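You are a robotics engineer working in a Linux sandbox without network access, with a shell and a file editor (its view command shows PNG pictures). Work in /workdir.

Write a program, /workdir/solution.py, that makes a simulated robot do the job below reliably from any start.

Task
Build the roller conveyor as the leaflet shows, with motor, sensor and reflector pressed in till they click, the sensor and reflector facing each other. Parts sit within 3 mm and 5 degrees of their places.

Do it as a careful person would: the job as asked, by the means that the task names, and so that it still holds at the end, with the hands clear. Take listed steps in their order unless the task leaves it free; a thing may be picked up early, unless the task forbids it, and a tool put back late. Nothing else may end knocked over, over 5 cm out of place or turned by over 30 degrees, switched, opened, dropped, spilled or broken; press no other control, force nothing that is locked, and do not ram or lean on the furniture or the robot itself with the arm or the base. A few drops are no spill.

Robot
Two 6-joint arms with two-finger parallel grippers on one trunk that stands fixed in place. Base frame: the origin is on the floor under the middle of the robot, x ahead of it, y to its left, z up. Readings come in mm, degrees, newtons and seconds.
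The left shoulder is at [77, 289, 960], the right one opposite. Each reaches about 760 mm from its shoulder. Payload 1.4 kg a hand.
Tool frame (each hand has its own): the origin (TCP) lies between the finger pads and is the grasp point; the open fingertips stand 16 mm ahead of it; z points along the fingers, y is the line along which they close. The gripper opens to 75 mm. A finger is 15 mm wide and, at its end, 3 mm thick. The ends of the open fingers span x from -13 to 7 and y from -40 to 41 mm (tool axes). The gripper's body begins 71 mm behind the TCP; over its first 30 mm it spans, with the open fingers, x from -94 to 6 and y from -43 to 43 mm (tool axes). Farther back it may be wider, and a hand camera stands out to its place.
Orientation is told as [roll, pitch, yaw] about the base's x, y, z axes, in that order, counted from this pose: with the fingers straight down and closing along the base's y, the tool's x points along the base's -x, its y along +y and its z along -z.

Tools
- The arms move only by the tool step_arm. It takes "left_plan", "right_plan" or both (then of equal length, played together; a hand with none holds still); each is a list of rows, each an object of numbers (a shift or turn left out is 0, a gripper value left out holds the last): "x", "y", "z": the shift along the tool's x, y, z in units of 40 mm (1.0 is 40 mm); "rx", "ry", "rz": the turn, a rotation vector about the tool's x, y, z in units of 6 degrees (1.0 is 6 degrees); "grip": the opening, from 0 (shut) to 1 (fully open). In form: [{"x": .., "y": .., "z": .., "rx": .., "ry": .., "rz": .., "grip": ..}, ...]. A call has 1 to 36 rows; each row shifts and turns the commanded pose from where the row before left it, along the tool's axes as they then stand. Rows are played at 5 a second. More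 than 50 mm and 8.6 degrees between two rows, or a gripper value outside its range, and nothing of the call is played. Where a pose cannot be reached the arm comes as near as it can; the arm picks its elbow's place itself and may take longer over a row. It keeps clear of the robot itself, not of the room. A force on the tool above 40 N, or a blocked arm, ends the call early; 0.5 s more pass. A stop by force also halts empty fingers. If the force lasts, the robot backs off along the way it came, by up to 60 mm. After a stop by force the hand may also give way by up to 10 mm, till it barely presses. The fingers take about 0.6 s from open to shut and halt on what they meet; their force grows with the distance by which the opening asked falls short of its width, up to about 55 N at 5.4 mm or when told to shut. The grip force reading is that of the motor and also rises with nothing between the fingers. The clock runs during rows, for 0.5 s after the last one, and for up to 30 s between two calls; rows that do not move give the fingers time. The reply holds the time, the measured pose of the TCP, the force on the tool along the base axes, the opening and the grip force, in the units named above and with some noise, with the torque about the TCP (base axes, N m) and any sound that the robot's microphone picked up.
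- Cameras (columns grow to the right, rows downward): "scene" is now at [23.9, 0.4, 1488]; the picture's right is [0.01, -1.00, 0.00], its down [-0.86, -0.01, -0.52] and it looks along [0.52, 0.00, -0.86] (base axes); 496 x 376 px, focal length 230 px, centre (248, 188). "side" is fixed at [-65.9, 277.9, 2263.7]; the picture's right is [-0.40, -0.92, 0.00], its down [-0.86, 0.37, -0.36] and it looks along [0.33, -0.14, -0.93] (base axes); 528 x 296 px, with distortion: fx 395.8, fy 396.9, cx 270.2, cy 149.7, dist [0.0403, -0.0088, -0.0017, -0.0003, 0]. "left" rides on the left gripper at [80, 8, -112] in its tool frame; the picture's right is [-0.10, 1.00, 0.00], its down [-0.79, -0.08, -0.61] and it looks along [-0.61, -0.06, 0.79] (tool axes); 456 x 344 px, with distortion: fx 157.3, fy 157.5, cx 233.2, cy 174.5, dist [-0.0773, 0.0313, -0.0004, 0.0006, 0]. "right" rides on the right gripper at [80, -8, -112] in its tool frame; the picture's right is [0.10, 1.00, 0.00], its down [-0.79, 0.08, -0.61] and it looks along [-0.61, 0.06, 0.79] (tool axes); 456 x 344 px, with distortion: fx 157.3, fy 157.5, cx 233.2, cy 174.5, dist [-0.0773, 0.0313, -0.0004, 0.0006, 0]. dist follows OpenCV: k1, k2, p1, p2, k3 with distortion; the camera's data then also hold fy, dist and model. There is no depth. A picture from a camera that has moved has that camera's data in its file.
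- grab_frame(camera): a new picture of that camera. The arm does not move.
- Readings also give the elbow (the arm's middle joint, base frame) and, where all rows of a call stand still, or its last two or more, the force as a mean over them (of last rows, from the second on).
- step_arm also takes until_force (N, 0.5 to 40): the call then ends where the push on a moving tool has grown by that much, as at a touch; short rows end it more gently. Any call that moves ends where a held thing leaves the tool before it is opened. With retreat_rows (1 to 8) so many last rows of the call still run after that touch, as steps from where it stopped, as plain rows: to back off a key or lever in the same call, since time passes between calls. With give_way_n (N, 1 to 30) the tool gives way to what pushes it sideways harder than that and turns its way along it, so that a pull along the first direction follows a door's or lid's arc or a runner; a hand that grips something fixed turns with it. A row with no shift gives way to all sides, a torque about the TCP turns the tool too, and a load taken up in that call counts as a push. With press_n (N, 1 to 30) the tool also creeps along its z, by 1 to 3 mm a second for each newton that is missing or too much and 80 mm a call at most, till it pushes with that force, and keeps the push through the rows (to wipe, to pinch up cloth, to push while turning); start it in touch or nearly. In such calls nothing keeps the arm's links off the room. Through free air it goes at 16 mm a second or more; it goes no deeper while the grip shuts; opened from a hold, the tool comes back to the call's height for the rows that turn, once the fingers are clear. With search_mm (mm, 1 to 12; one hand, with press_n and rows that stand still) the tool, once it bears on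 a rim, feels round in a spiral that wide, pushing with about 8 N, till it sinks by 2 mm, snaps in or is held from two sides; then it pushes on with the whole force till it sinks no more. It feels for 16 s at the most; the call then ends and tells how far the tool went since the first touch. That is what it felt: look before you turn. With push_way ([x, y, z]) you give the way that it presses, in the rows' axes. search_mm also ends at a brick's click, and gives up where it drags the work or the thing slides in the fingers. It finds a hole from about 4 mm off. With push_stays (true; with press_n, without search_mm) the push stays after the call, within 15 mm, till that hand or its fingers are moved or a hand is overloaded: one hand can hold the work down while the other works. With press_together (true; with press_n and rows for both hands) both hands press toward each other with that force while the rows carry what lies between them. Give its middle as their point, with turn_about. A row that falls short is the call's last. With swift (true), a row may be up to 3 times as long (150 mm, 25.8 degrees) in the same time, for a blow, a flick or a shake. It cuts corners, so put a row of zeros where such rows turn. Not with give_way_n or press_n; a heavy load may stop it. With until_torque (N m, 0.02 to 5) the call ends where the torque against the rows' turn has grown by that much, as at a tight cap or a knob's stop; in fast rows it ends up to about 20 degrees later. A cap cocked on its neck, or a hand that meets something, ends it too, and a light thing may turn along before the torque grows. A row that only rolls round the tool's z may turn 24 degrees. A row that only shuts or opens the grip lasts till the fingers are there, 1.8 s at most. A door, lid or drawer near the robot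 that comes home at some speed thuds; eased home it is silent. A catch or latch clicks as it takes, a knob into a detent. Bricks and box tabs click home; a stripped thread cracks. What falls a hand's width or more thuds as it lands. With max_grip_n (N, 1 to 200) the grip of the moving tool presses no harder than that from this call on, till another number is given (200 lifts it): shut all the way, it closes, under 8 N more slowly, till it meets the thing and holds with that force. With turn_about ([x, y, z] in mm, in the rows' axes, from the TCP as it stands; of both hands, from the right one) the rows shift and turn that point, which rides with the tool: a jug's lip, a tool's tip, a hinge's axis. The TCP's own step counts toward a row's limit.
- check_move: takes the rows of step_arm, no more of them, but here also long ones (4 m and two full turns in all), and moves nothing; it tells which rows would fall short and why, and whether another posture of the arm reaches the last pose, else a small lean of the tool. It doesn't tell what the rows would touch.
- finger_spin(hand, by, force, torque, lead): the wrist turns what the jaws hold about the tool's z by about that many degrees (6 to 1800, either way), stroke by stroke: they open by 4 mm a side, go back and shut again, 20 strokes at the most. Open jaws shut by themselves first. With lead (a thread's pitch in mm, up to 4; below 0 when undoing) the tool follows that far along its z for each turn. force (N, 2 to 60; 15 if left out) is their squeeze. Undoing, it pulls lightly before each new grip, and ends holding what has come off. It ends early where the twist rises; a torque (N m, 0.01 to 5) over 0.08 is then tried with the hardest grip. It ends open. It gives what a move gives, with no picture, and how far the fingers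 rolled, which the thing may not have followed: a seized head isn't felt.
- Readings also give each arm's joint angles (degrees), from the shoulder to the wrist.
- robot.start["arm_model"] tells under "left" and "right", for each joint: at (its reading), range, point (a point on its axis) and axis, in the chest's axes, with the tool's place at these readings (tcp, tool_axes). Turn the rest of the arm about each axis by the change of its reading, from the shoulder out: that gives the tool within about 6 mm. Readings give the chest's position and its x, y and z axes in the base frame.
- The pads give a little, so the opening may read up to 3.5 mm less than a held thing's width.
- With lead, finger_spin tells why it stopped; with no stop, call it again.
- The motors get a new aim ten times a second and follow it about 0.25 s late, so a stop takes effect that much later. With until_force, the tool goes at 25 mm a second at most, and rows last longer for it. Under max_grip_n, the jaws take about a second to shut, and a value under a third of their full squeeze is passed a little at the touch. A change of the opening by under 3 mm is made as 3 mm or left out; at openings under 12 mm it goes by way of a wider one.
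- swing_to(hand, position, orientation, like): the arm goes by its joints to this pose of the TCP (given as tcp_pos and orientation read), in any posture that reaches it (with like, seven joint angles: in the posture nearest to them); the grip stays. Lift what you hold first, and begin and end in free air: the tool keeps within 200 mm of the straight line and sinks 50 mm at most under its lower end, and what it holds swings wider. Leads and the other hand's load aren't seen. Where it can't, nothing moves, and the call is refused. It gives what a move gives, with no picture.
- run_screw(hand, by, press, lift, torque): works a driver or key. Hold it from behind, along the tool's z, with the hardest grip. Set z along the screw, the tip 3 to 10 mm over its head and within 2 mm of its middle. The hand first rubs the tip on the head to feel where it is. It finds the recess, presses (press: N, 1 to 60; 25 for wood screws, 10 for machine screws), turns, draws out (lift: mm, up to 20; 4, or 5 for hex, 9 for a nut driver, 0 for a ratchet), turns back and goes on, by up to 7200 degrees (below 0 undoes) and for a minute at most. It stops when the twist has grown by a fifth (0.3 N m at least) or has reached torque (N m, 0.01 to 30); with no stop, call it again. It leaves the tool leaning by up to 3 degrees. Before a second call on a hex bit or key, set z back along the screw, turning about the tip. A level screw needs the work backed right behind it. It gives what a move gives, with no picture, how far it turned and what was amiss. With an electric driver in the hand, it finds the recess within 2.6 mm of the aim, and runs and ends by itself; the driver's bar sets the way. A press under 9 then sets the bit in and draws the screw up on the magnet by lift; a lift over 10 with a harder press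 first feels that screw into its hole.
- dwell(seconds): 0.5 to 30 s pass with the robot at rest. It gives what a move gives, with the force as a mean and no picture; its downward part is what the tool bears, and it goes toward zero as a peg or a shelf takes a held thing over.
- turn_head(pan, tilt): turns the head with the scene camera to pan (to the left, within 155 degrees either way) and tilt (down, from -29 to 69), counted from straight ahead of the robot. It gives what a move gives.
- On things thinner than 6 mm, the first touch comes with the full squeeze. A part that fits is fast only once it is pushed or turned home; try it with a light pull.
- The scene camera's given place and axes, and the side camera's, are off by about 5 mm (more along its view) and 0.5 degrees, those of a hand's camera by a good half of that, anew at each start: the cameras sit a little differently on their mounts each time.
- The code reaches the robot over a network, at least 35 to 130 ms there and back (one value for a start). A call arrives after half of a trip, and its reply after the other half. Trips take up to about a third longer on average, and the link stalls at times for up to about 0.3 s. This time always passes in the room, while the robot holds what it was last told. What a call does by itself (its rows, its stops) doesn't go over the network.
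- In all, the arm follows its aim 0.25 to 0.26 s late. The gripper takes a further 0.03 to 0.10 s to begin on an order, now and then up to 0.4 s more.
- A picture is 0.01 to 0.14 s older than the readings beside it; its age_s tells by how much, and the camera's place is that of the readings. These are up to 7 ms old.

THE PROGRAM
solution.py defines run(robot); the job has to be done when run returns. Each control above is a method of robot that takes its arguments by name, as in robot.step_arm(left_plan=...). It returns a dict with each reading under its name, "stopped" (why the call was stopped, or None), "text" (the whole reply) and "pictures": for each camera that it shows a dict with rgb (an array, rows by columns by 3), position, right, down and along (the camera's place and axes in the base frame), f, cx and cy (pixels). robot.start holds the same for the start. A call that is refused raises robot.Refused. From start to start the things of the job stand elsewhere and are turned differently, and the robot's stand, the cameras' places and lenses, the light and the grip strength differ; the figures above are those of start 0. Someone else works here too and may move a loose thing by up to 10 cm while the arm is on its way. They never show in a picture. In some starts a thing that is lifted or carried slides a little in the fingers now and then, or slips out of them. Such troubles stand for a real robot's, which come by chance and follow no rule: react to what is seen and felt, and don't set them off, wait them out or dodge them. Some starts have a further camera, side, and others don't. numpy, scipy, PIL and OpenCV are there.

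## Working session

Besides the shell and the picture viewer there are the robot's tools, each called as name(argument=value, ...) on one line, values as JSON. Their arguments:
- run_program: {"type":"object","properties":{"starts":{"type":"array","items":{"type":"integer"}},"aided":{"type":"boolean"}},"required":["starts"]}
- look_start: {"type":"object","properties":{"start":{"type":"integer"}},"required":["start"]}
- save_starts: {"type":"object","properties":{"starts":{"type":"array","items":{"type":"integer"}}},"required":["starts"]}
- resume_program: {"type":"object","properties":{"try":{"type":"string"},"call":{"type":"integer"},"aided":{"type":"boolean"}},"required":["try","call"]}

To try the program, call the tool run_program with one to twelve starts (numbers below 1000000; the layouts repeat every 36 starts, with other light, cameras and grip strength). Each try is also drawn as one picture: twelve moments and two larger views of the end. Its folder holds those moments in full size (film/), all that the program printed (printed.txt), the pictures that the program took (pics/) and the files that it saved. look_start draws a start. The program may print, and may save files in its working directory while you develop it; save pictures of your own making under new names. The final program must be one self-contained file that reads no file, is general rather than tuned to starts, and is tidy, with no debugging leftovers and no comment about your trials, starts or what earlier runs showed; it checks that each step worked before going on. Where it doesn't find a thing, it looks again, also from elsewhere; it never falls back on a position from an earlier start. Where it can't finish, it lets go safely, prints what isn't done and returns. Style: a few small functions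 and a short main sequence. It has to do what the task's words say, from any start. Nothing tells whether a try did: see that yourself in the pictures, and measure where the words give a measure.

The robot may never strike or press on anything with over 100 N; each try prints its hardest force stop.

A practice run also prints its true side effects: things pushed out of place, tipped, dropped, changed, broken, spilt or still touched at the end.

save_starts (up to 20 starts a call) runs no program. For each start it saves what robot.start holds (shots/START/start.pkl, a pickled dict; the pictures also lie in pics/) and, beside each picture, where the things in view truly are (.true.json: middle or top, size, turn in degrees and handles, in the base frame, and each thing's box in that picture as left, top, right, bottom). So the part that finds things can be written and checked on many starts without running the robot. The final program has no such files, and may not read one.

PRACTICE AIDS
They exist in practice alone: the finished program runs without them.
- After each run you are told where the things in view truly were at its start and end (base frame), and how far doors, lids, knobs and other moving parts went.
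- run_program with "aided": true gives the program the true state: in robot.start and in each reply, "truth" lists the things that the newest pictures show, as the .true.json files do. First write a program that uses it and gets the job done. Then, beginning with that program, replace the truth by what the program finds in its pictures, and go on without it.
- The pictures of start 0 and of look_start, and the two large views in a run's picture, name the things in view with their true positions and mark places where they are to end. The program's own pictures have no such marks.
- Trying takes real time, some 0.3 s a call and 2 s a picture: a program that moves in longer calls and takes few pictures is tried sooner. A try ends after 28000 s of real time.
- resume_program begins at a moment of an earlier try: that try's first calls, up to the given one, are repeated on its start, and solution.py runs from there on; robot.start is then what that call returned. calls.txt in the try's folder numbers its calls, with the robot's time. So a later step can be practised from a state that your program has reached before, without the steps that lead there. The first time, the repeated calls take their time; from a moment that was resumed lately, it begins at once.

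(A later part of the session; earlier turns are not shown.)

```bash
cd /workdir; cat src/p9_work.py
```

```text
# ---------------------------------------------------------------- handling the parts

Step = namedtuple('Step', 'kind seat entries tilt')      # entries: the heights over its seat at which a part may catch
STEPS = ([Step(MOTOR, flat(-80, 0, 0, 90), [4.6], 6.5)]
         + [Step(FRAME, flat(0, 46, 0, 0), [34, 12.6], 0), Step(FRAME, flat(0, -46, 0, 180), [12.6], 0)]
         + [Step(ROLLER if x > -80 else DRIVE_ROLLER, flat(x, 0, 45, 90), [24.3, 15], 0) for x in SLOTS]
         + [Step(RAIL, flat(0, y, 58.1, 0), [11.5], 0) for y in (46, -46)]
         + [Step(STOP, flat(106, 0, 26.3, 90), [32, 17], 0),
            Step(SENSOR, flat(40, -88, 0, 90), [12.2], 7), Step(REFLECTOR, flat(40, 88, 0, -90), [12.2], 7)])
HOVER = 50                               # the height over its seat at which a part is clear of all
ATTEMPTS = 6


def seats_of(cell, step):
    """The poses in which a part is at home. Those that rest on the frames follow the frames' play."""
    seat = cell.bed.pose @ step.seat
    plays = [untwist(inv(seat) @ t.pose @ inv(cell.bed.pose @ t.seat) @ seat) for t in cell.assembly
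             if t.kind is FRAME and step.seat[2, 3] > 0 and abs(t.seat[1, 3] - step.seat[1, 3]) < 50]
    if plays:
        seat = seat @ twist(np.mean(plays, 0) * [1, 1, 0, 0, 0, 1])
    rolls = LEANS if step.kind in (ROLLER, DRIVE_ROLLER) else [0]
    return np.array([seat @ turn('z', 180 * half) @ turn('x', roll) for half in {0, step.kind.half_turn} for roll in rolls])


def plan_for(cell, part, step):
    return Plan(cell, part, seats_of(cell, step), step.entries[0] + 8)


def hover_over(arm, tool, least, opening, things):
    """Travel to the lowest pose over this one that leaves room all round."""
    poses = np.array([arm.over(tool, height) for height in np.linspace(least, 160, 5)])
    room = arm.room(arm.joints_for(poses), opening, things)
    arm.travel(poses[np.minimum(room, 12).argmax()], things, None if arm.load else opening)


def lower(arm, tool, height, bend=None):
    """Move straight to a height over a tool pose."""
    arm.glide([arm.over(tool, h) for h in np.linspace(arm.pose[2, 3] - tool[2, 3], height, 4)[1:]], bend)


def choose(cell, step):
    """Take a close look at the handiest part for a step, and plan how to grasp it."""
    parts = [t for t in cell.things if t.kind is step.kind and not t.fitted]
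    seated = plan_for(cell, parts[0], step).seated
    takes = [best_take(cell.arms, t, np.minimum(seated, REGRASP + 3), cell.besides(t)) for t in parts]
    part, take = min(zip(parts, takes), key=lambda pair: pair[1].cost)
    view = cell.look_at(take.arm, part.spots(), 170 + part.kind.shape.radius / 2, (0, 35, -35)[cell.mishaps % 3], part)
    if view:
        cell.refresh(view, part)
    if set(cell.lacking()) - set(HOLDERS):
        raise Trouble('something has been moved')
    take = plan_for(cell, part, step).take()
    note('take', part.kind.name, take.cost, take.arm.side, take.grasp, take.opening)  #dbg
    if take.tool is None:
        raise Trouble(f'no way to grasp the {part.kind.name}')
    return part, take


def close_in(cell, arm, part, take):
    """Bring the open fingers round a part, looking as the hand comes down."""
    expected, planned = part.pose, inv(part.pose) @ take.tool
    hover_over(arm, take.tool, 65, take.opening, cell.things)
    views = [cell.look(arm)]
    cell.refresh(views[0], part)
    if part not in cell.things or norm(apply(part.pose, part.kind.shape.corners) - apply(expected, part.kind.shape.corners), axis=1).max() > 22:
        raise Trouble(f'the {part.kind.name} is not where it was')
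    for height in (30, 0):
        tool = part.pose @ planned
        lower(arm, tool, height)
        arm.settle(arm.over(tool, height), 2.2)
        views.append(cell.look(arm))
        for some in (views[-1:], views):
            found = fit(some, [part], shift(*part.middle), (3, 3, 2, 0.5, 0.5, 3), COARSE[2:], cell.besides(part), wary=len(some) > 1)
            note('close', height, found.quality, found.size, untwist(shift(*-part.middle) @ found.motion @ shift(*part.middle)), view=(views[-1], [part]) if len(some) == 1 else None)  #dbg
            if found.quality < 0.3:
                raise Trouble(f'the {part.kind.name} is not where it was')
        part.pose = found.motion @ part.pose
    if orient(views[-1], part, cell.besides(part)):
        raise Trouble(f'the {part.kind.name} lies another way round')
    tool = part.pose @ planned
    arm.settle(tool, 2)
    return tool


def pick(cell, part, take):
    """Grasp a part, lift it, and see how it sits in the fingers."""
    arm, kind = cell.use(take.arm), part.kind
    part.failed.append(take.grasp)
    tool = close_in(cell, arm, part, take)
    for attempt in range(3):
        slack = untwist(inv(arm.pose) @ tool) * [1, 0, 1, 0, 1, 0]
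        arm.grip(0)
        note('gripped', arm.width, kind.widths[take.grasp], arm.miss(tool, tool[:3, 3]))  #dbg
        if -5 < arm.width - kind.widths[take.grasp] < 2:
            break
        arm.grip(take.opening)
        if attempt or norm(untwist(inv(tool) @ part.pose @ kind.grips[take.grasp])[3:]) < 0.1:
            arm.dip(-3, tool[:3, 3])
    else:
        raise Trouble(f'the {kind.name} is not in the fingers as it should be')
    arm.grasp = part.failed.pop()
    cell.things.remove(part)
    arm.load, arm.hold = part, twist(slack) @ inv(kind.grips[take.grasp])
    arm.rise(45)
    sight_load(arm, [cell.look(arm)], cell.things, 1.5)
    return arm


def sight_load(arm, views, others, sideways, tool=None):
    """Measure how the part sits between the pads, where it may have slid down or swung round."""
    tool, part, options = arm.pose if tool is None else tool, arm.load, []
    frame = tool @ shift(z=PAD) @ turn('y', np.degrees(np.arctan2(-tool[2, 0], -tool[2, 2])))
    depth, radius = np.ptp(apply(inv(frame) @ tool @ arm.hold, part.kind.shape.corners)[:, 2]), part.kind.shape.radius
    slides = [shift(z=down) for down in np.arange(0, min(depth / 2.5, 25), 4)] + list(turn('y', np.array([-450, 450]) / radius))
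    for i, slide in enumerate(slides + [shift(x) for x in (-10, 10, -20, 20) if abs(x) < radius / 6]):
        part.pose = frame @ slide @ inv(frame) @ tool @ arm.hold
        found = fit(views, [part], frame, (sideways, 0.7, 3, 0.7, 3, 0.7), COARSE[1:] + FINE[-1:], others, wary=True)
        part.pose = found.motion @ part.pose
        support = np.mean([colour_support(view, part, others) for view in views])
        options.append((found.quality + support - 0.09 * bool(i), found.quality, part.pose))
    _, quality, part.pose = max(options, key=lambda option: option[0])
    note('load', quality, int(np.argmax([o[0] for o in options])), untwist(inv(frame) @ part.pose @ inv(tool @ arm.hold) @ frame), arm.width, view=(views[0], [part]))  #dbg
    if quality < 0.25:
        raise Trouble(f'the {part.kind.name} does not show in the fingers')
    arm.hold = inv(tool) @ part.pose


def let_go(cell, arm):
    part, arm.load = arm.load, None
    cell.things.append(part)
    arm.relax()
    arm.grip(opened(arm.width + 1.5, 4))
    arm.rise(50)


def set_down(cell, arm, place):
    """Lower the held part onto the table till it touches, and let go."""
    hover_over(arm, place @ inv(arm.hold), 35, arm.width, cell.things)
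    sight_load(arm, [cell.look(arm)], cell.things, 0.3)
    tool = place @ inv(arm.hold)
    lower(arm, tool, 6)
    arm.settle(shift(z=5) @ tool, 2, (40, 40, 50))
    for depth in (2, 6, 10):
        lower(arm, tool, -depth, 0)
        note('down', depth, arm.miss(tool, tool[:3, 3]))  #dbg
        if arm.pose[2, 3] > tool[2, 3] - depth + 3:
            break
    arm.load.pose = rested(arm.load.kind, place, [])
    let_go(cell, arm)


def watch(cell, arm, seat, slant):
    """Bring the other arm's camera to see the held part over its seat from the side. Return the arms that see it."""
    tools = shift(z=np.array([30, 10, 80])) @ seat @ inv(arm.hold)
    postures = [arm.joints, *np.where(np.isnan(arm.chain.solve(tools)), arm.joints, arm.chain.solve(tools))]
    part = Thing(arm.load.kind, tools[0] @ arm.hold)
    sight, things = part.middle - (tools[0] @ arm.mount)[:3, 3], [*cell.things, Thing(part.kind, arm.held)]
    pose, cost = viewpoint(arm.partner, part.spots(24), 215, things + [arm.body(postures, 40)],
                           cell.things + [arm.body(postures[1:2])], slant=slant, across=sight / norm(sight))
    eye = part.middle - (pose @ arm.partner.mount)[:3, 3]  #dbg
    note('watch', cost, norm(eye), np.degrees(np.arccos(eye @ sight / norm(eye) / norm(sight))))  #dbg
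    with contextlib.suppress(Trouble):
        if np.isfinite(cost):
            arm.partner.travel(pose, things, 75)
            return [arm, arm.partner]
    return [arm]


def sight_assembly(cell, arm, part):
    """A view that is set right by the assembly in it, and the motion from the arm's world to the true one."""
    view, assembly = cell.look(arm), cell.assembly
    found = fit([view], assembly, shift(*part.middle), (4, 4, 4, 1, 1, 1), COARSE[1:], [part, *cell.besides(part, *assembly)])
    note('view', found.quality, found.size, untwist(shift(*-part.middle) @ found.motion @ shift(*part.middle)))  #dbg
    if found.quality < 0.4:
        raise Trouble('the bed is not where it was')
    view.pose = inv(found.motion) @ view.pose
    return view, inv(found.motion)


def measure_play(cell, views, part):
    """Find where the frames stand within the play of their pins."""
    for frame in [t for t in cell.assembly if t.kind is FRAME]:
        frame.pose = seat = cell.bed.pose @ frame.seat
        frame.pose = fit(views, [frame], seat, (1, 1, 0.1, 0.2, 0.1, 0.5), FINE, [part, *cell.besides(part, frame)]).motion @ seat


class Fitting:
    """Puts the part that an arm holds into one of a step's seats."""

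    def __init__(self, cell, arm, step, index):
        self.cell, self.arm, self.step, self.index = cell, arm, step, index
        self.part, self.seat, self.arms = arm.load, seats_of(cell, step)[index], [arm]
        arm.clicked = False

    def locate(self):
        """Measure where the seat lies for this arm."""
        self.part.pose = self.arm.held
        view, motion = sight_assembly(self.cell, self.arm, self.part)
        self.seat = inv(motion) @ seats_of(self.cell, self.step)[self.index]
        note('bed', self.offset(), view=(view, [Thing(self.part.kind, motion @ self.arm.held)] + self.cell.assembly))  #dbg
        return view, motion

    def sight(self):
        """Measure the seat, and with both cameras the part in the fingers."""
        view, motion = self.locate()
        views = [view] + [sight_assembly(self.cell, other, self.part)[0] for other in self.arms[1:]]
        measure_play(self.cell, views, self.part)
        sight_load(self.arm, views, self.cell.things, 3 if len(views) > 1 else 0.3, motion @ self.arm.pose)
        self.seat = inv(motion) @ seats_of(self.cell, self.step)[self.index]
        note('both', self.offset(), view=(views[-1], [self.part] + self.cell.assembly))  #dbg

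    def offset(self):  #dbg
        return untwist(inv(self.seat) @ self.arm.held)  #dbg
  #dbg
    def heights(self):
        """How far the part's corners are above their places."""
        corners = self.part.kind.shape.corners
        return apply(self.arm.held, corners)[:, 2] - apply(self.seat, corners)[:, 2]

    def dip(self, offset, entry, room):
        """Hold the part at an offset with some room over an entry, so that the shoulder alone swings it in, and do that."""
        arm, length = self.arm, self.part.kind.shape.corners[:, 0].max()
        for round_ in range(8):
            goal = shift(z=entry) @ self.seat @ offset
            joints, point = arm.joints_for(goal @ inv(arm.hold)), goal[:3, 3]
            way = arm.chain.levers(joints, point)[1, :3]
            over = arm.chain.pose(joints + SHOULDER * np.degrees(room / way[2]))
            if gap(arm.pose, over)[0] > 10:
                lower(arm, over, 0)
            elif not arm.nudge(over, point, 0.7 + 0.1 * round_, np.maximum(np.array([0.25, 0.25, 0.6]) * length, 15), way):
                break
            self.locate()
        note('aimed', arm.miss(over, point), way / way[2], round_)  #dbg
        arm.dip(self.heights().mean() - entry + 6, point)
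        note('dipped', entry, self.offset())  #dbg

    def passed(self, entry):
        return self.heights().max() < entry - 2.5

    def drop_in(self, attempt):
        """Lower the part into its seat, on later attempts a little aside."""
        arm, entries = self.arm, self.step.entries
        offset = shift(*np.array([np.cos(2.4 * attempt), np.sin(2.4 * attempt)]) * 0.7 * np.sqrt(attempt // 2))
        for above, entry in zip([99] + entries, entries):
            if not self.passed(entry):
                self.dip(offset, entry, min(above - entry - 4, 8))
                self.locate()
            if not self.passed(entry):
                arm.rub(4)
                self.locate()
                note('rubbed', entry, self.offset())  #dbg
            if not self.passed(entry):
                return False
        for _ in range(2):
            arm.push(arm.pressing((0, 0, -3)))
        self.centre()
        self.sight()
        note('seated', self.heights().min(), self.heights().max())  #dbg
        return self.heights().mean() < 0.4 * entries[-1] and self.heights().max() < 0.6 * entries[-1]

    def centre(self):
        """Shift the seated part along its length to the middle of its play."""
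        for _ in range(3):
            self.locate()
            along = (inv(self.seat) @ self.arm.held)[0, 3]
            if abs(along) < 1.1:
                return
            self.arm.relax()
            self.arm.nudge(shift(*-along * self.seat[:3, 0] + [0, 0, 0.5]) @ self.arm.pose, self.seat[:3, 3], 0, (30, 30, 30))

    def slide_in(self, attempt):
        """Set the part's foot down with a corner in its socket, slide it into that corner, stand it up and press."""
        arm, entry, corners = self.arm, self.step.entries[0], np.array([45, 135, 225, 315])
        offsets = turn('z', corners) @ shift(-5.5 if self.part.kind is MOTOR else -4) @ turn('y', self.step.tilt) @ turn('z', -corners)
        ways = (self.seat @ turn('z', corners))[:, :3, 0]
        cost = effort(arm, shift(z=entry) @ self.seat @ offsets @ inv(arm.hold), arm.width, self.cell.things, 0)
        cost -= ways @ (self.seat[:3, 3] - arm.chain.base) / 125
        best = np.argsort(cost)[attempt % max(1, np.isfinite(cost).sum())]
        note('corner', cost, best)  #dbg
        self.dip(offsets[best], entry, 8)
        for force in (1, 2, 3):
            before = arm.held
            arm.glide([shift(*ways[best] * mm) @ arm.pose for mm in (2, 4, 6)], arm.pressing(force * ways[best] - [0, 0, 2.5]))
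            note('slid', force, self.offset())  #dbg
            if (arm.held - self.seat)[:3, 3] @ ways[best] > -1.5 or force > 1 and gap(before, arm.held)[0] < 1:
                break
        if norm((arm.held - self.seat)[:2, 3]) > 7:
            return False
        upright = untwist(inv(arm.held) @ shift(*arm.held[:3, 3] - self.seat[:3, 3]) @ self.seat)
        arm.glide([arm.held @ twist(share * upright) @ inv(arm.hold) for share in (0.33, 0.67, 1)],
                  arm.pressing(ways[best] - [0, 0, 3]))
        note('upright', self.offset())  #dbg
        arm.push(arm.pressing((0, 0, -4)))
        self.locate()
        if self.heights().mean() > 0.6 * entry:
            arm.rub(4)
            self.locate()
        note('sunk', self.heights().min(), self.heights().max())  #dbg
        return self.heights().mean() < 7 and self.press_home(30 if attempt else 24)

    def press_home(self, limit):
        """Press on the part, harder and harder, till it clicks."""
        arm = self.cell.use(self.arm)
        self.arms = [arm]
        for force in range(12, limit + 1, 6):
            with contextlib.suppress(Trouble):
                if not arm.clicked:
                    arm.push(arm.pressing((0, 0, -force)))
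                    note('press', force, self.offset())  #dbg
                if not arm.clicked and force == 18:
                    arm.rub(force)
                    note('press rub', force, self.offset())  #dbg
        return arm.clicked

    def insert(self):
        """Get the part in. Where it stays on a rim, lift it, look anew and try again."""
        arm = self.arm
        hover_over(arm, self.seat @ inv(arm.hold), HOVER, arm.width, self.cell.things)
        for attempt in range(ATTEMPTS):
            self.arms = watch(self.cell, arm, self.seat, (50, 20, 70)[attempt % 3])
            self.sight()
            if (self.slide_in if self.step.tilt else self.drop_in)(attempt):
                return
            arm.relax()
            arm.rise(HOVER - self.heights().mean())
        raise Trouble(f'the {self.part.kind.name} does not go in')

    def check(self):
        """Measure the part that has been let go against the bed, and count it as fitted if it is at home."""
        cell, part = self.cell, self.part
        part.pose = seat = seats_of(cell, self.step)[self.index]
        views = []
        for arm in self.arms:
            with contextlib.suppress(Trouble):
                views.append(sight_assembly(cell, arm, part)[0])
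        found = fit(views, [part], seat, (2, 2, 2, 2, 2, 2), COARSE[2:], cell.besides(part), wary=True)
        part.seat = inv(cell.bed.pose) @ seat
        part.fitted = self.arm.clicked or not views or found.quality > 0.3 and distance(part.kind, found.motion @ seat, seat) < 7
        part.pose = seat if part.fitted else found.motion @ seat
        note('check', part.fitted, found.quality, found.size, untwist(inv(seat) @ found.motion @ seat), view=(views[-1], [part] + cell.assembly) if views else None)  #dbg


def deliver(cell, arm, step):
    """Take the held part to its seat, or to a place on the table from which a better grasp leads there."""
    part, plan = arm.load, plan_for(cell, arm.load, step)
    tool, opening = inv(arm.hold), opened(arm.width, 4)
    direct = plan.seating(arm, tool, opening, 0) + 4 * part.failed.count(arm.grasp)
    cell.use(arm)
    if direct.min() > REGRASP:
        places, onward, _ = plan.detours()
        indirect = onward + effort(arm, places @ tool, opening, cell.things, 0)
        note('detour', direct.min(), indirect.min(initial=999))  #dbg
        if (indirect < direct.min()).any():
            return set_down(cell, arm, places[indirect.argmin()])
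    if np.isinf(direct.min()):
        raise Trouble(f'no way to put the {part.kind.name} down')
    fitting = Fitting(cell, arm, step, direct.argmin())
    part.failed.append(arm.grasp)
    fitting.insert()
    let_go(cell, arm)
    fitting.check()


def recover(cell):
    """After a mishap: get the hands up, keep in them only what is really there, and see where the bed is."""
    for arm in cell.arms:
        if arm.pose[2, 3] < TABLE + 130:
            arm.relax()
            if not arm.load and arm.width < 70:
                arm.grip(opened(arm.width, 5))
            arm.rise(60)
        if arm.load:
            arm.grip(0)
        if arm.load and arm.width < 1.5:
            cell.things.append(Thing(arm.load.kind, rested(arm.load.kind, arm.held, cell.things)))
            arm.load = None
    cell.follow_bed()


def install(cell, step):
    goal, shaken = len(cell.assembly) + 1, False
    for _ in range(12):
        try:
            if shaken:
                recover(cell)
            shaken, arm = False, next((arm for arm in cell.arms if arm.load), None)
            if not arm:
                cell.complete()
                arm = pick(cell, *choose(cell, step))
            deliver(cell, arm, step)
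        except Trouble as trouble:
            print('trying again:', trouble)
            note('TROUBLE', trouble)  #dbg
            cell.mishaps, shaken = cell.mishaps + 1, True
        if len(cell.assembly) == goal:
            return
    raise Trouble(f'the {step.kind.name} is not in its place')


def put_away(cell):
    """Set down whatever is still in a hand, and park the arms."""
    for arm in [arm for arm in cell.arms if arm.load] * 3:
        with contextlib.suppress(Trouble):
            recover(cell)
            if arm.load:
                places = free_places(arm.load, cell.things, cell.rim)
                costs = effort(arm, places @ inv(arm.hold), opened(arm.width, 4), cell.things, 0)
                if np.isfinite(costs).any():
                    set_down(cell, arm, places[costs.argmin()])
    for arm in cell.arms * 2:
        with contextlib.suppress(Trouble):
            cell.use(arm)


def run(robot):
    cell = Cell(robot)
    try:
        get_to_know(cell)
        for step in STEPS:
            install(cell, step)
        print('the conveyor is built')
    except Trouble as trouble:
        print('not finished:', trouble)
    put_away(cell)
```

```bash
cd /workdir; cat src/p5_vision.py src/p8_cell.py
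```

```text
# ---------------------------------------------------------------- fitting shapes to the edges in pictures

def camera_pose(picture):
    u, _, v = np.linalg.svd(np.array([picture[k] for k in ('right', 'down', 'along')]).T)
    T = shift(*picture['position'])
    T[:3, :3] = u @ v
    return T


class View:
    """A picture with its camera, and a mask of the pixels that show the room."""

    def __init__(self, picture):
        self.rgb, self.pose = picture['rgb'], camera_pose(picture)
        self.f = np.array([picture['f'], picture.get('fy', picture['f'])])
        self.centre = np.array([picture['cx'], picture['cy']]) - 0.5
        self.dist = np.array(picture.get('dist', np.zeros(5)), float)
        self.light = cv2.GaussianBlur(255 * (self.rgb.astype(np.float32) / 255) ** 2, (0, 0), 0.6)
        rows, columns = np.indices(self.rgb.shape[:2])
        self.mask = np.uint8(norm((np.dstack([columns, rows]) - self.centre) / self.f, axis=2) < 1.25)
        self.mask[:3] = self.mask[-3:] = self.mask[:, :3] = self.mask[:, -3:] = 0

    def pixels(self, points, pose=None):
        x, y, z = np.moveaxis(apply(inv(self.pose if pose is None else pose), points), -1, 0)
        x, y = np.clip(np.array([x, y]) / np.maximum(z, 1e-3), -9, 9)
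        r = np.minimum(x * x + y * y, 4)
        k1, k2, p1, p2, k3 = self.dist
        g = 1 + r * (k1 + r * (k2 + r * k3))
        return np.stack([x * g + 2 * p1 * x * y + p2 * (r + 2 * x * x),
                         y * g + p1 * (r + 2 * y * y) + 2 * p2 * x * y], -1) * self.f + self.centre

    def outline(self, points, mask, value=0, grow=2):
        """Paint the outline of a convex body into a mask."""
        hull = cv2.convexHull(self.pixels(points).round().astype(np.int32))
        cv2.fillConvexPoly(mask, hull, value)
        cv2.polylines(mask, [hull], True, value, 2 * grow + 1)

    def cover(self, balls):
        """Mask out what lies behind these balls."""
        star = np.array(list(itertools.product((-1, 0, 1), repeat=3)))
        star = star / np.maximum(norm(star, axis=1), 1)[:, None]
        for ball in balls[apply(inv(self.pose), balls[:, :3])[:, 2] > balls[:, 3] + 10]:
            self.outline(ball[:3] + (ball[3] + 2) * star, self.mask, grow=1)


def sample(image, pixels, how=cv2.INTER_LINEAR):
    grid = np.atleast_3d(pixels.T).T if pixels.ndim == 2 else pixels
    values = cv2.remap(image, np.ascontiguousarray(grid, np.float32), None, how) if pixels.size else image[:1, :0]
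    return values[0] if pixels.ndim == 2 else values


def unhidden(view, points, things):
    """Which of these points the camera can see past the hand and the things."""
    seen = sample(view.mask, view.pixels(points), cv2.INTER_NEAREST) > 0
    for thing in things:
        shape, back = thing.kind.shape, inv(thing.pose)
        eye, local = (back @ view.pose)[:3, 3], apply(back, points)
        rays = (local - eye) / norm(local - eye, axis=1)[:, None]
        near = np.flatnonzero(seen & (norm(np.cross(rays, shape.middle - eye), axis=1) < shape.radius))
        if len(near):
            seen[near] = ~shape.hides(eye, local[near])
    return seen


Edges = namedtuple('Edges', 'points tangents lengths sizes')


def visible_edges(view, group, others=()):
    """The edge points of a group of things that show in a view. Creases count less than outlines."""
    rows = []
    for thing in group:
        shape = thing.kind.shape
        a, b = (((inv(thing.pose) @ view.pose)[:3, 3] - shape.points) * shape.normals).sum(-1)
        shown = np.where(shape.smooth, a * b < 0, (a > 0) | (b > 0))
        rows.append(np.c_[apply(thing.pose, shape.points), shape.tangents @ thing.pose[:3, :3].T, shape.lengths,
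                          np.where((a * b < 0) | shape.drawn, 1, 0.3)][shown])
    rows = np.concatenate(rows)
    rows = rows[unhidden(view, rows[:, :3], [*group, *others])]
    return Edges(rows[:, :3], rows[:, 3:6], rows[:, 6], rows[:, 7])


def nearest_edge(view, pixels, normals, blur):
    """How far along each normal the likeliest edge lies, and how far to trust it."""
    steps = np.arange(-int(2.5 * blur + 2), int(2.5 * blur + 2) + 0.1, 0.5)
    lines, aside = pixels[:, None] + steps[:, None] * normals[:, None], normals[:, None, ::-1] * [-1.2, 1.2]
    light = sum(sample(view.light, lines + k * aside) for k in (-1, 0, 1)) / 3
    slope = norm(light[:, 2:] - light[:, :-2], axis=2) / 1.73
    a, b, c = slope[:, :-2], slope[:, 1:-1], slope[:, 2:]
    peak = (b > a) & (b >= c)
    offsets = steps[2:-2] + 0.25 * peak * (c - a) / np.maximum(2 * b - a - c, 1e-6)
    contrast = b / (2 * light[:, 2:-2].mean(2) + 12.5)
    trust = peak * contrast ** 2 / (contrast ** 2 + 0.035 ** 2) * np.exp(-0.5 * (offsets / blur) ** 2)
    rank = trust * np.sqrt(contrast)
    best = np.arange(len(rank)), rank.argmax(1)
    return offsets[best], trust[best] * rank[best] / (rank.sum(1) + 1e-9)


Match = namedtuple('Match', 'slopes offsets weights size')


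def match(view, edges, motion, frame, blur):
    """Compare edge points, moved by a motion, with the picture. Slopes are pixels per twist of the moved frame."""
    if not len(edges.points):
        return Match(np.zeros((0, 6)), np.zeros(0), np.zeros(0), 0.0)
    local, frame = apply(inv(frame), edges.points), motion @ frame
    pixels = view.pixels(apply(frame, local + 0.1 * np.eye(4)[:, None, 1:]))
    pixels, slopes = pixels[0], np.moveaxis(pixels[1:] - pixels[0], 0, -1) * 10
    along = (slopes @ (edges.tangents @ (inv(motion) @ frame)[:3, :3])[..., None])[..., 0]
    scale = norm(along, axis=1) + 1e-9
    normals = along[:, ::-1] * [1, -1] / scale[:, None]
    offsets, trust = nearest_edge(view, pixels, normals, blur)
    across, sizes = (normals[:, None] @ slopes)[:, 0], edges.sizes * np.minimum(scale * edges.lengths / 3, 1.5)
    return Match(np.c_[across, np.cross(local, across)], offsets, trust * sizes, sizes.sum())


Fit = namedtuple('Fit', 'motion quality size information')
COARSE, FINE = (5, 5, 3.5, 3.5, 2.5, 2, 1.4, 1, 1), (2, 1.4, 1.4, 1, 1, 1)


def doubt(view, frame):
    """The covariance that remains however many edges one view matches: mostly of the distance."""
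    sight = np.r_[(inv(frame) @ view.pose)[:3, 3], 0, 0, 0]
    return np.diag(np.repeat([0.3, 0.017], 3) ** 2) + np.outer(sight, sight) * 0.02 ** 2


def fit(views, group, frame, leeway, blurs=FINE, others=(), edges=None, wary=False):
    """The motion that lays a group of things onto their edges in the views.

    The leeway tells how far, in mm and degrees along the axes of the frame, the group is likely to be off."""
    prior, state = np.diag(1 / (np.array(leeway) * np.repeat([1, np.pi / 180], 3)) ** 2), np.eye(4)
    edges = edges or [visible_edges(view, group, others) for view in views]
    for blur in blurs:
        matches = [match(view, e, frame @ state @ inv(frame), frame, blur) for view, e in zip(views, edges)]
        information, pull = np.zeros((6, 6)), -prior @ untwist(state)
        for view, m in zip(views, matches):
            weighted = m.slopes.T * m.weights / blur ** 2
            weighted = np.linalg.solve(np.eye(6) + wary * weighted @ m.slopes @ doubt(view, frame), weighted)
            information, pull = information + weighted @ m.slopes, pull + weighted @ m.offsets
        state = state @ twist(np.linalg.solve(information + prior, pull))
    size = sum(m.size for m in matches)
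    return Fit(frame @ state @ inv(frame), sum(m.weights.sum() for m in matches) / (size + 1e-9), size, information)

# ---------------------------------------------------------------- keeping track of the table

STOCK = {BED: 1, LEAFLET: 1, RAIL: 2, CRADLE: 1, STAND: 1, STOP: 1, SENSOR: 1, REFLECTOR: 1, FRAME: 2, ROLLER: 4,
         DRIVE_ROLLER: 1, MOTOR: 1}


AROUND = np.array([[-130], [130]])       # how far from its old place a thing is looked for first


class Cell:
    """The arms, and all that is known to lie on the table."""

    def __init__(self, robot):
        self.robot, self.rim, self.mishaps = robot, None, 0
        self.arms = [Arm(robot, side) for side in ('left', 'right')]
        self.arms[0].partner, self.arms[1].partner = self.arms[::-1]
        self.things = [Thing(MOUNT, MOUNT_POSE)]

    @property
    def bed(self):
        return next(t for t in self.things if t.kind is BED)

    @property
    def assembly(self):
        return [t for t in self.things if t.kind is BED or t.fitted]

    def besides(self, *things):
        return [t for t in self.things if t not in things]

    def lacking(self):
        return [kind for kind, count in STOCK.items() if sum(t.kind is kind for t in self.things) < count]

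    def use(self, arm=None):
        """Park every arm but this one."""
        for other in self.arms:
            if other is not arm and gap(other.pose, other.rest_pose())[0] > 40:
                other.travel(other.rest_pose(), self.things)
        return arm

    def look(self, arm):
        view = arm.look()
        balance(view, arm.table)
        return view

    def look_at(self, arm, points, distance, swivel=0, part=None):
        """A view of some points from this arm or else the other, or None if neither has a way to get one."""
        for arm in arm, arm.partner:
            pose, cost = viewpoint(arm, points, distance, self.things, self.besides(part), swivel)
            if np.isfinite(cost):
                self.use(arm).travel(pose, self.things, 75)
                return self.look(arm)

    def overview(self, pan=0):
        self.use()
        self.robot.turn_head(pan=pan, tilt=60)
        view = View(self.robot.grab_frame(camera='scene')['pictures']['scene'])
        balance(view, table_colour([view]))
        self.rim = table_rim(view) if self.rim is None else self.rim
        return view

    def gather(self, views, demands, kinds=STOCK):
        """Add the lacking things that the views show, the clearest first. Return where others might lie."""
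        hunches = {}
        for demand, kind in itertools.product(demands, kinds):
            while kind in self.lacking():
                thing, score = hunches[kind] = find(views, kind, WORK_AREA, self.rim, self.things)
                note('find', kind.name, demand, score, thing.middle, truth=thing)  #dbg
                if score < demand:
                    break
                self.things.append(thing)
        return [thing.middle for thing, score in hunches.values() if 0.35 < score < demands[-1]]

    def blind_spots(self, views):
        """Points over the free table, the one that the views have shown least first."""
        points = grid(WORK_AREA + [(40, 80), (-60, -80)], 15, TABLE + 15).reshape(-1, 3)
        points = points[clearance(np.c_[points, np.zeros(len(points))][:, None], rivals(ROLLER, self.things), 0) > 10]
        seen = sum(unhidden(v, points, self.things) * (v.f[0] / norm(points - v.pose[:3, 3], axis=1)) ** 2 for v in views)
        near = np.exp(-(norm(points[:, None, :2] - points[None, :, :2], axis=2) / 30) ** 2)
        return points[np.argsort(-near @ (1 / (seen + 0.03)))]

    def complete(self):
        """Search the table, from ever new viewpoints, till every thing has been found and seen from near by."""
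        views, tried, hunches = [], [], []
        while len(tried) < 20 and (self.lacking() or not all(t.sure for t in self.things)):
            if self.lacking() and not views:
                views = [self.overview()]
                hunches = self.gather(views, (0.8, 0.65))
            unsure = sorted((t for t in self.things if not t.sure), key=lambda t: -t.pose[1, 3])
            if unsure:
                part, points = unsure[0], unsure[0].spots()
                part.sure = True
            else:
                spot = next(p for p in [*hunches, *self.blind_spots(views)] if all(norm(p - other) > 70 for other in tried))
                part, points = None, spot + np.c_[circle(0, 0, 25, 8), np.zeros(8)]
            tried.append(points.mean(0))
            view = self.look_at(self.arms[int(tried[-1][1] < 0)], points, 270, (0, 40, -40)[len(tried) % 3 * (not part)], part)
            note('spot', tried[-1], part and part.kind.name, view is not None)  #dbg
            if view:
                self.refresh(view, part)
                if views:
                    views.append(view)
                    hunches = self.gather([views[0], view], (0.7, 0.55))
        if set(self.lacking()) - set(HOLDERS):
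            raise Trouble('not found: ' + ', '.join(kind.name for kind in self.lacking()))

    def refresh(self, view, part):
        """Measure a part, and the things that a view shows well. Those that have gone are looked for nearby."""
        for thing in sorted(self.besides(*self.assembly), key=lambda t: t is not part):
            kind, others = thing.kind, self.besides(thing)
            shown = unhidden(view, apply(thing.pose, kind.shape.points[::4]), others).mean()
            far = norm(thing.middle - view.pose[:3, 3]) > 300 + kind.shape.radius
            if thing is not part and (kind in (MOUNT, LEAFLET) or far or shown < 0.7):
                continue
            found, score = (scan if thing is part else examine)(view, kind, thing.pose, others)
            if score < 0.6:
                nearby = find([view], kind, thing.middle[:2] + AROUND, self.rim, others)
                found, score = nearby if nearby[1] > max(score + 0.15, 0.6) else (found, score)
            note('refresh', kind.name, shown, score, distance(kind, thing.pose, found.pose), truth=found)  #dbg
            if distance(kind, thing.pose, found.pose) > 20:
                thing.votes = 0.0
            thing.pose, thing.sure = found.pose, thing.sure or score > 0.6
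            if score < 0.4:
                self.things.remove(thing)
            elif thing is part:
                orient(view, part, others)

    def follow_bed(self):
        """If the bed has been moved, move all that is fitted along with it and return True."""
        view, assembly, before = self.overview(), self.assembly, self.bed.pose
        found, score = find([view], BED, before[:2, 3] + AROUND, self.rim, self.besides(*assembly))
        note('follow', score, distance(BED, before, found.pose), truth=found)  #dbg
        if score < 0.55 or distance(BED, before, found.pose) < 7:
            return False
        for thing in assembly:
            thing.pose = found.pose @ inv(before) @ thing.pose
        return True


def get_to_know(cell):
    """Find the things from above, calibrate both arms on the bed, and search for what is still lacking."""
    for arm in cell.arms:
        arm.swing(arm.model.solve(arm.rest_pose()))
    for pan in (0, 15, -15):
        if set(cell.lacking()) & {BED, LEAFLET, SENSOR, REFLECTOR}:
            view = cell.overview(pan)
            cell.gather([view], (0.5,), (BED, LEAFLET))
            cell.gather([view], (0.8, 0.65))
    if set(cell.lacking()) & {BED, LEAFLET}:
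        raise Trouble('the bed and the leaflet are not both in sight')
    for _ in range(3):
        learnt = [learn_arm(cell.use(arm), cell.bed, cell.things) for arm in cell.arms]
        cell.things[0].pose = cell.arms[0].chain.place @ inv(cell.arms[0].model.place) @ MOUNT_POSE
        if not cell.follow_bed() and all(learnt):
            return
    raise Trouble("the hands' cameras do not find the bed")
```

```bash
cd /workdir; cat src/p7_find.py; cat dev/harness.py; cat dev/E dev/build.py
```

```text
# ---------------------------------------------------------------- finding things on the table

COLOURS = {      # lightness and its spread, redness and greenness (all as against the table's), and how telling it is
    'table': (0, 0.1, 0, 0, 0), 'paper': (0.05, 0.2, -0.05, -0.01, 1), 'steel': (-0.4, 0.4, -0.04, -0.008, 0.5),
    'slate': (-0.7, 0.2, -0.09, -0.02, 3), 'black': (-1.4, 0.4, -0.05, -0.015, 0.8), 'wood': (-0.45, 0.3, 0.11, -0.01, 1),
    'yellow': (-0.35, 0.45, 0.28, 0.09, 1), 'red': (-0.9, 0.45, 0.35, -0.15, 1.5), 'orange': (-0.7, 0.45, 0.39, -0.07, 1.5),
    'green': (-0.7, 0.4, -0.14, 0.22, 3), 'blue': (-0.7, 0.45, -0.32, -0.09, 1.5)}
HOLDERS = CRADLE, STAND
WORK_AREA = np.array([(150, -620), (800, 680)])


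def grid(area, step, z):
    x, y = np.meshgrid(*[np.arange(low, high, step) for low, high in area.T], indexing='ij')
    return np.dstack([x, y, 0 * x + z])


def table_colour(views):
    points = grid(WORK_AREA + [(80, 150), (-200, -150)], 20, TABLE).reshape(-1, 3)
    return np.median(np.concatenate([sample(v.rgb, v.pixels(points[unhidden(v, points, [])])) for v in views]), 0)


def likeness(rgb, colour):
    """How like a colour these pixels are, from 0 to 1; they are given in units of the table's colour."""
    light, spread, redness, greenness, _ = COLOURS[colour]
    r, g, b = np.moveaxis(rgb, -1, 0)
    total, hue = r + g + b + 0.15, complex(redness, greenness)
    off = ((r - b + 1j * (g - (r + b) / 2)) / total - hue) * np.exp(-1j * np.angle(hue))
    along, across = off.real / (0.014 + 0.3 * abs(hue)), off.imag / (0.012 + 0.07 * abs(hue))
    return np.exp(-0.5 * (((np.log(total / 3.15) - light) / spread) ** 2 + along ** 2 + across ** 2))


def balance(view, table):
    """Give a view its colours in units of the table's, with broad light and shade evened out."""
    rgb = np.float32(view.rgb / table)
    grey = rgb.mean(2) + 1e-3
    bare = likeness(rgb / grey[..., None], 'table') * view.mask * np.minimum(grey, 1) ** 4
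    shade = cv2.blur(bare * grey + 0.01, (41, 41)) / cv2.blur(bare + 0.01, (41, 41))
    view.tones = rgb / shade[..., None]


def evidence(view, pixels, feature):
    """For a colour: 1 where it shows, -1 on the bare table, else 0. For 'edge': the doubled direction of slopes."""
    if feature == 'edge':
        dx, dy = np.gradient(np.log(sample(view.light, pixels) @ np.ones(3, np.float32) + 12))
        return (dx + 1j * dy) ** 2 / (dx * dx + dy * dy + 0.01)
    rgb = sample(view.tones, pixels)
    return np.log((likeness(rgb, feature) + 0.05) / (likeness(rgb, 'table') + 0.05)) / 3


def table_rim(view):
    """Points all round the table's top."""
    points = grid(WORK_AREA + [(-50, -150), (250, 150)], 6, TABLE)
    bare = np.uint8(likeness(sample(view.tones, view.pixels(points)), 'table') > 0.03)
    _, labels, stats, _ = cv2.connectedComponentsWithStats(cv2.erode(bare, np.ones((3, 3))))
    hull = cv2.convexHull(np.float32(points[labels == 1 + stats[1:, 4].argmax(), :2]))[:, 0]
    rim = np.linspace(hull, np.roll(hull, -1, 0), 20, axis=1).reshape(-1, 2)
    return np.c_[rim, np.full(len(rim), TABLE)]


def rivals(kind, things):
    """The things with which this kind cannot share a place: parts may lie on the wooden holders."""
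    return [t for t in things if t.kind not in HOLDERS or kind in HOLDERS]


def unexplained(view, rim, things):
    """A mask of the pixels on the table that none of these things accounts for."""
    mask = cv2.fillPoly(0 * view.mask, [np.int32(view.pixels(rim))], 1) & view.mask
    for thing in things:
        for solid in thing.kind.shape.solids:
            corners = apply(thing.pose, solid.corners)
            if apply(inv(view.pose), corners)[:, 2].min() > 10:
                view.outline(corners, mask, grow=1)
    return mask


def probes(shape, rest):
    """Rows of a point, the feature to look for there, and its weight."""
    def some(rows, count):
        return rows[np.random.default_rng(0).permutation(len(rows))[:count]]

    rows, shares = [], {c: COLOURS[c][4] for c in shape.colours}
    for colour, share in shares.items():
        points = some(shape.patches[shape.colours == colour, :3], 48 // len(shares))
        rows += [(point, colour, share / sum(shares.values()) / len(points)) for point in apply(rest, points)]
    edges = np.c_[apply(rest, shape.points), shape.tangents @ rest[:3, :3].T]
    edges = some(edges[np.abs(edges[:, 5]) < 0.1], 50)
    return rows + [(e[:3], 'edge', -complex(e[3], -e[4]) ** 2 * 1.2 / len(edges)) for e in edges]


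def layer(views, masks, points, features):
    """Maps of the views' mean evidence for some features on a level grid of points."""
    maps, count = dict.fromkeys(features, 0), 1
    for view, mask in zip(views, masks):
        pixels = view.pixels(points)
        count += sample(view.mask, pixels, cv2.INTER_NEAREST)
        for feature in features:
            maps[feature] += sample(mask, pixels, cv2.INTER_NEAREST) * evidence(view, pixels, feature)
    return {f: np.complex64(m / count) for f, m in maps.items()}


def proposals(views, kind, area, rim, things, count):
    """Try a kind of thing in every resting pose within an area; return the likeliest distinct poses."""
    radius, span = kind.shape.radius, 40 if kind is LEAFLET else 90 if kind.half_turn else 180
    step = max(4, radius / 28)
    margin = int(1.5 * norm(kind.shape.corners[:, :2], axis=1).max() / step) + int(kind.shape.corners.max() / step)
    spots, wide = grid(area, step, TABLE), grid(area + np.array([[-margin], [margin + 1]]) * step, step, TABLE)
    masks, found = [unexplained(view, rim, rivals(kind, things)) for view in views], []
    for rest in kind.rests:
        points, features, weights = (np.array(column) for column in zip(*probes(kind.shape, rest)))
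        levels = np.round(points[:, 2] / (1.5 * step)) * 1.5 * step
        layers = {z: layer(views, masks, wide + [0, 0, z + 3], set(features[levels == z])) for z in set(levels)}
        for yaw in np.arange(-span, span, min(12, 80 * step / radius)):
            cells = np.round(apply(turn('z', yaw), points)[:, :2] / step).astype(int) + margin
            turned = np.complex64(weights * np.exp(-2j * np.radians(yaw) * (features == 'edge')))
            total = sum(layers[z][feature][i:i + spots.shape[0], j:j + spots.shape[1]] * weight
                        for (i, j), z, feature, weight in zip(cells, levels, features, turned)).real.copy()
            peaks = np.flatnonzero(total == cv2.dilate(total, np.ones((5, 5))))
            found += [(total.flat[i], flat(*spots.reshape(-1, 3)[i], yaw) @ rest)
                      for i in peaks[np.argsort(-total.flat[peaks])[:4]]]
    chosen = []
    for _, pose in sorted(found, key=lambda f: -f[0]):
        if len(chosen) < count and all(distance(kind, pose, other) > 3 * step + 0.15 * radius for other in chosen):
            chosen.append(pose)
    return chosen


def distance(kind, A, B):
    """How far the corners of a thing move between two poses."""
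    corners = kind.shape.corners
    return min(norm(apply(A @ turn('z', 180 * half), corners) - apply(B, corners), axis=1).max()
               for half in {0, kind.half_turn})


def rested(kind, pose, things):
    """The nearest pose in which a thing lies flat, on the table or on a wooden holder."""
    rest = min(kind.rests, key=lambda r: norm(r[2, :3] - pose[2, :3]))
    level = flat(0, 0, 0, yaw_of(pose @ inv(rest))) @ rest
    middle = apply(pose, kind.shape.middle[None])
    held = any(t.kind in HOLDERS and t.kind.shape.holds(apply(inv(t.pose), middle) * [1, 1, 0] + [0, 0, 1])[0]
               for t in things)
    return shift(*(middle - apply(level, kind.shape.middle[None]))[0, :2], TABLE + 8 * held) @ level


def shown_patches(view, thing, others):
    """The pixels of the patches on a thing's faces, and how large each one shows."""
    patches = thing.kind.shape.patches
    points, normals = apply(thing.pose, patches[:, :3]), patches[:, 3:6] @ thing.pose[:3, :3].T
    areas = np.maximum(((view.pose[:3, 3] - points) * normals).sum(1), 0) * patches[:, 6]
    return view.pixels(points), areas * unhidden(view, points, [thing, *others]) + 1e-9


def colour_support(view, thing, others):
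    """The mean evidence for a thing's colours where a view shows its faces."""
    (pixels, areas), colours = shown_patches(view, thing, others), thing.kind.shape.colours
    support = {c: evidence(view, pixels[colours == c], c) @ areas[colours == c] / (areas[colours == c].sum() + 1)
               for c in np.unique(colours)}
    mean = np.average([0.35, *support.values()], weights=[0.7] + [COLOURS[colour][4] for colour in support]) - 0.35
    return max(mean, -0.15) if thing.kind is FRAME else mean      # a frame may mirror the table


def marking_support(view, thing, others):
    """How the red light from a thing's faces correlates with its marking."""
    if not thing.kind.marking:
        return 0
    (pixels, areas), colours = shown_patches(view, thing, others), thing.kind.shape.colours
    spread = np.cov(colours == thing.kind.marking[0], np.log(sample(view.light, pixels)[:, 0] + 2),
                    aweights=areas * np.isin(colours, thing.kind.marking))
    return spread[0, 1] / np.sqrt((spread[0, 0] + 0.002) * (spread[1, 1] + 0.05))


def examine(view, kind, pose, others):
    """Fit a resting thing to a view from about this pose; return it with a score from about 0 to 2."""
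    thing = Thing(kind, rested(kind, pose, others))
    found = fit([view], [thing], shift(*thing.middle), (6, 6, 1.5, 0.5, 0.5, 500 / kind.shape.radius), COARSE[2:8], others)
    thing.pose = found.motion @ thing.pose
    crowded = clearance(moved(thing.pose, kind.balls), rivals(kind, others), 0) < -6
    edges = visible_edges(view, [thing], others)
    shown = np.sqrt(edges.lengths @ edges.sizes / (kind.shape.lengths @ np.where(kind.shape.smooth, 0.1, 0.45)))
    return thing, (found.quality + colour_support(view, thing, others)) * shown - crowded


def scan(view, kind, pose, others):
    """Examine a pose, and others along the thing's length, of which its long edges tell nothing."""
    shifts = [x for x in (0, -8, 8, -16, 16, -24, 24, -40, 40) if abs(x) < kind.shape.radius / 3]
    found = [examine(view, kind, pose @ shift(x), others) for x in shifts]
    return found[np.argmax([score - 0.04 * bool(x) for (_, score), x in zip(found, shifts)])]


def judge(views, kind, pose, others):
    """Examine a pose in the three views that show it best."""
    points = apply(pose, kind.shape.points[::8])
    worth = np.array([unhidden(v, points, others).mean() * v.f[0] / norm(v.pose[:3, 3] - pose[:3, 3]) for v in views]) ** 2
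    best = np.argsort(-worth)[:3]
    things, scores = zip(*[examine(views[i], kind, pose, others) for i in best])
    return things[np.argmax(scores * worth[best] ** 0.2)], np.average(scores, weights=worth[best] + 1e-9)


def find(views, kind, area, rim, others, count=4):
    """The best match for a kind of thing within an area, and its score."""
    found = [judge(views, kind, pose, others) for pose in proposals(views, kind, area, rim, others, count)]
    best = max(found, key=lambda f: f[1])
    return max([best] + [judge(views, kind, best[0].pose @ twin, others) for twin in kind.twins[1:]], key=lambda f: f[1])


def orient(view, part, others):
    """Tell which way round a part lies, by this view and the earlier ones. Return whether that has changed."""
    twins = [scan(view, part.kind, part.pose @ twin, others) for twin in part.kind.twins]
    votes = part.votes + np.array([score + marking_support(view, thing, others) for thing, score in twins])
    note('twins', [t[1] for t in twins], [marking_support(view, t[0], others) for t in twins], list(votes))  #dbg
    best = votes.argmax()
    part.pose, part.votes = twins[best][0].pose if best else part.pose, np.roll(votes, -best)
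    return best > 0

import os; os.environ['OMP_NUM_THREADS']=os.environ['OPENBLAS_NUM_THREADS']='1'
START=int(os.getcwd().split('start')[-1].split('_')[0]) if 'start' in os.getcwd() else -1
import pickle,time,core,traceback,copyreg
from aid import *
from draw import draw
from PIL import Image
KN={k.name:k for k in vars(core).values() if isinstance(k,Kind)}
def kind_named(n): return KN[n]
copyreg.pickle(Kind,lambda k:(kind_named,(k.name,)))
class Rec:
    def __init__(s,r,n=0): s.r=r; s.start=r.start; s.Refused=r.Refused; s.n=n; s.t=0; s.truth=[]; s.pic=None
    def __reduce__(s): return (str,('robot',))
    def __getattr__(s,k):
        def f(**a):
            r=getattr(s.r,k)(**a); s.n+=1; s.t=r.get('time_s',s.t)
            if k=='grab_frame': s.truth=r.get('truth') or []
            x=r['text']
            odd=[l for l in x.splitlines() if l.strip() and not l.startswith(('left_','right_','chest','head pan','time','left joints','right joints','stops so far'))]
            if odd and k!='grab_frame': core.note('EVENT',k,odd)
            return r
        return f
def fmt(a):
    if isinstance(a,np.ndarray):
        if a.shape==(6,): a=np.r_[a[:3],np.degrees(a[3:])]
        return '['+' '.join(f'{v:.1f}' for v in a.ravel())+']'
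    if isinstance(a,(float,np.floating)): return f'{a:.2f}'
    if isinstance(a,list): return '['+' '.join(map(fmt,a))+']'
    return str(a)
def setup(robot,n=0):
    R=Rec(robot,n); f=open('notes.txt','w'); os.makedirs('ov',exist_ok=True); os.makedirs('dump',exist_ok=True)
    def note(*a,truth=None,view=None,dump=None):
        s=' '.join(map(fmt,a))
        if truth is not None:
            C=[t for t in things_of(R.truth) if t.kind is truth.kind]
            if C: s+=' off '+fmt(min((truth.middle-t.middle for t in C),key=norm))
        if view is not None and a[0] in('bed','both','check'):
            T=things_of(R.truth); part=view[1][0]; bed=next(t for t in view[1] if t.kind is BED)
            tb=[t for t in T if t.kind is BED]; tp=[t for t in T if t.kind is part.kind]
            if tb and tp:
                tp=min(tp,key=lambda t:norm(t.middle-part.middle)); t=apply(inv(tb[0].pose),tp.middle[None])[0]
                s+=' true '+fmt(t)+' err '+fmt(apply(inv(bed.pose),part.middle[None])[0]-t)
        if view is not None:
            try: Image.fromarray(draw(view[0],view[1],s=2,crop=False)[::-1,::-1]).save(f'ov/{R.n:04d}_{a[0]}.jpg',quality=88)
            except Exception as e: s+=f' (draw {e})'
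            v=copy.copy(view[0]); v.light=v.tones=None
            pickle.dump((v,view[1],dump,R.truth),open(f'dump/{R.n:04d}_{a[0]}.pkl','wb'))
        print(R.n,f'{R.t:.0f}s',s,file=f,flush=True)
    g=open('trace.txt','w')
    def trace(a,part,r):
        z=lambda v:' '.join(f'{x:.2f}' for x in v)
        print(R.n,a.side[0],len(part)-1,'q',z(a.q),'lag',z(a.aim-a.q),'bias',z(a.bias),'F',r[a.side+'_force'],'w',a.width,file=g,flush=True)
        if r['stopped'] or 'out of reach' in r['text']: print(part.round(1),file=g,flush=True)
    core.note=note; core.trace=trace; core.print=lambda *a:None; return R
def measure(cell,R):
    cell.overview(); T=things_of(R.truth); beds=[t for t in T if t.kind is BED]; out=[]
    if not beds: return
    for st in STEPS:
        seat=Thing(st.kind,beds[0].pose@st.seat); C=[(t,r) for t,r in zip(T,R.truth) if t.kind is st.kind]
        if not C: out.append(st.kind.name[-6:]+' ?'); continue
        t,r=min(C,key=lambda c:norm(c[0].middle-seat.middle)); d=(t.middle-seat.middle)@beds[0].pose[:3,:3]
        m=180 if st.kind.half_turn else 360; y=(yaw_of(t.pose)-yaw_of(seat.pose)+m/2)%m-m/2
        out.append(f'{st.kind.name[-6:]} {d[0]:.1f},{d[1]:.1f},{d[2]:.1f} y{y:.0f} t{r.get("tilt")}')
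    core.note('END',' | '.join(out))
def job(robot,resume=None,upto=13,troubles=4,skip=()):
    if resume:
        cell,first,n=pickle.load(open(resume,'rb')); R=setup(robot,n); cell.robot=R
        for a in cell.arms: a.robot=R
    else: R=setup(robot); cell=Cell(R); first=-1
    rec=core.recover; count=[0]
    def recover(c):
        count[0]+=1
        if count[0]>troubles: raise SystemError('too many troubles')
        rec(c)
    core.recover=recover
    try:
        for i in range(first,upto):
            if i<0: get_to_know(cell); continue
            if i in skip: continue
            pickle.dump((cell,i,R.n),open(f'step{i}.pkl','wb')); core.note('STEP',i,STEPS[i].kind.name)
            count[0]=0; install(cell,STEPS[i])
        print('built',round(time.process_time()))
    except (Trouble,SystemError) as t: print('not finished:',i,t); return
    measure(cell,R)
#!/bin/sh
cd /workdir/dev; (echo "from ed import *"; cat) > /tmp/edit_now.py; PYTHONPATH=/workdir/dev python /tmp/edit_now.py && python build.py
import glob,sys
src=''.join(open(f).read() for f in sorted(glob.glob('/workdir/src/p*.py')))
open('/workdir/dev/core.py','w').write(src+'\n\ndef note(*a,**k): pass\ndef trace(*a,**k): pass\n')
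open('/workdir/dev/final.py','w').write(''.join(l for l in src.splitlines(True) if not l.rstrip().endswith('#dbg')))
```

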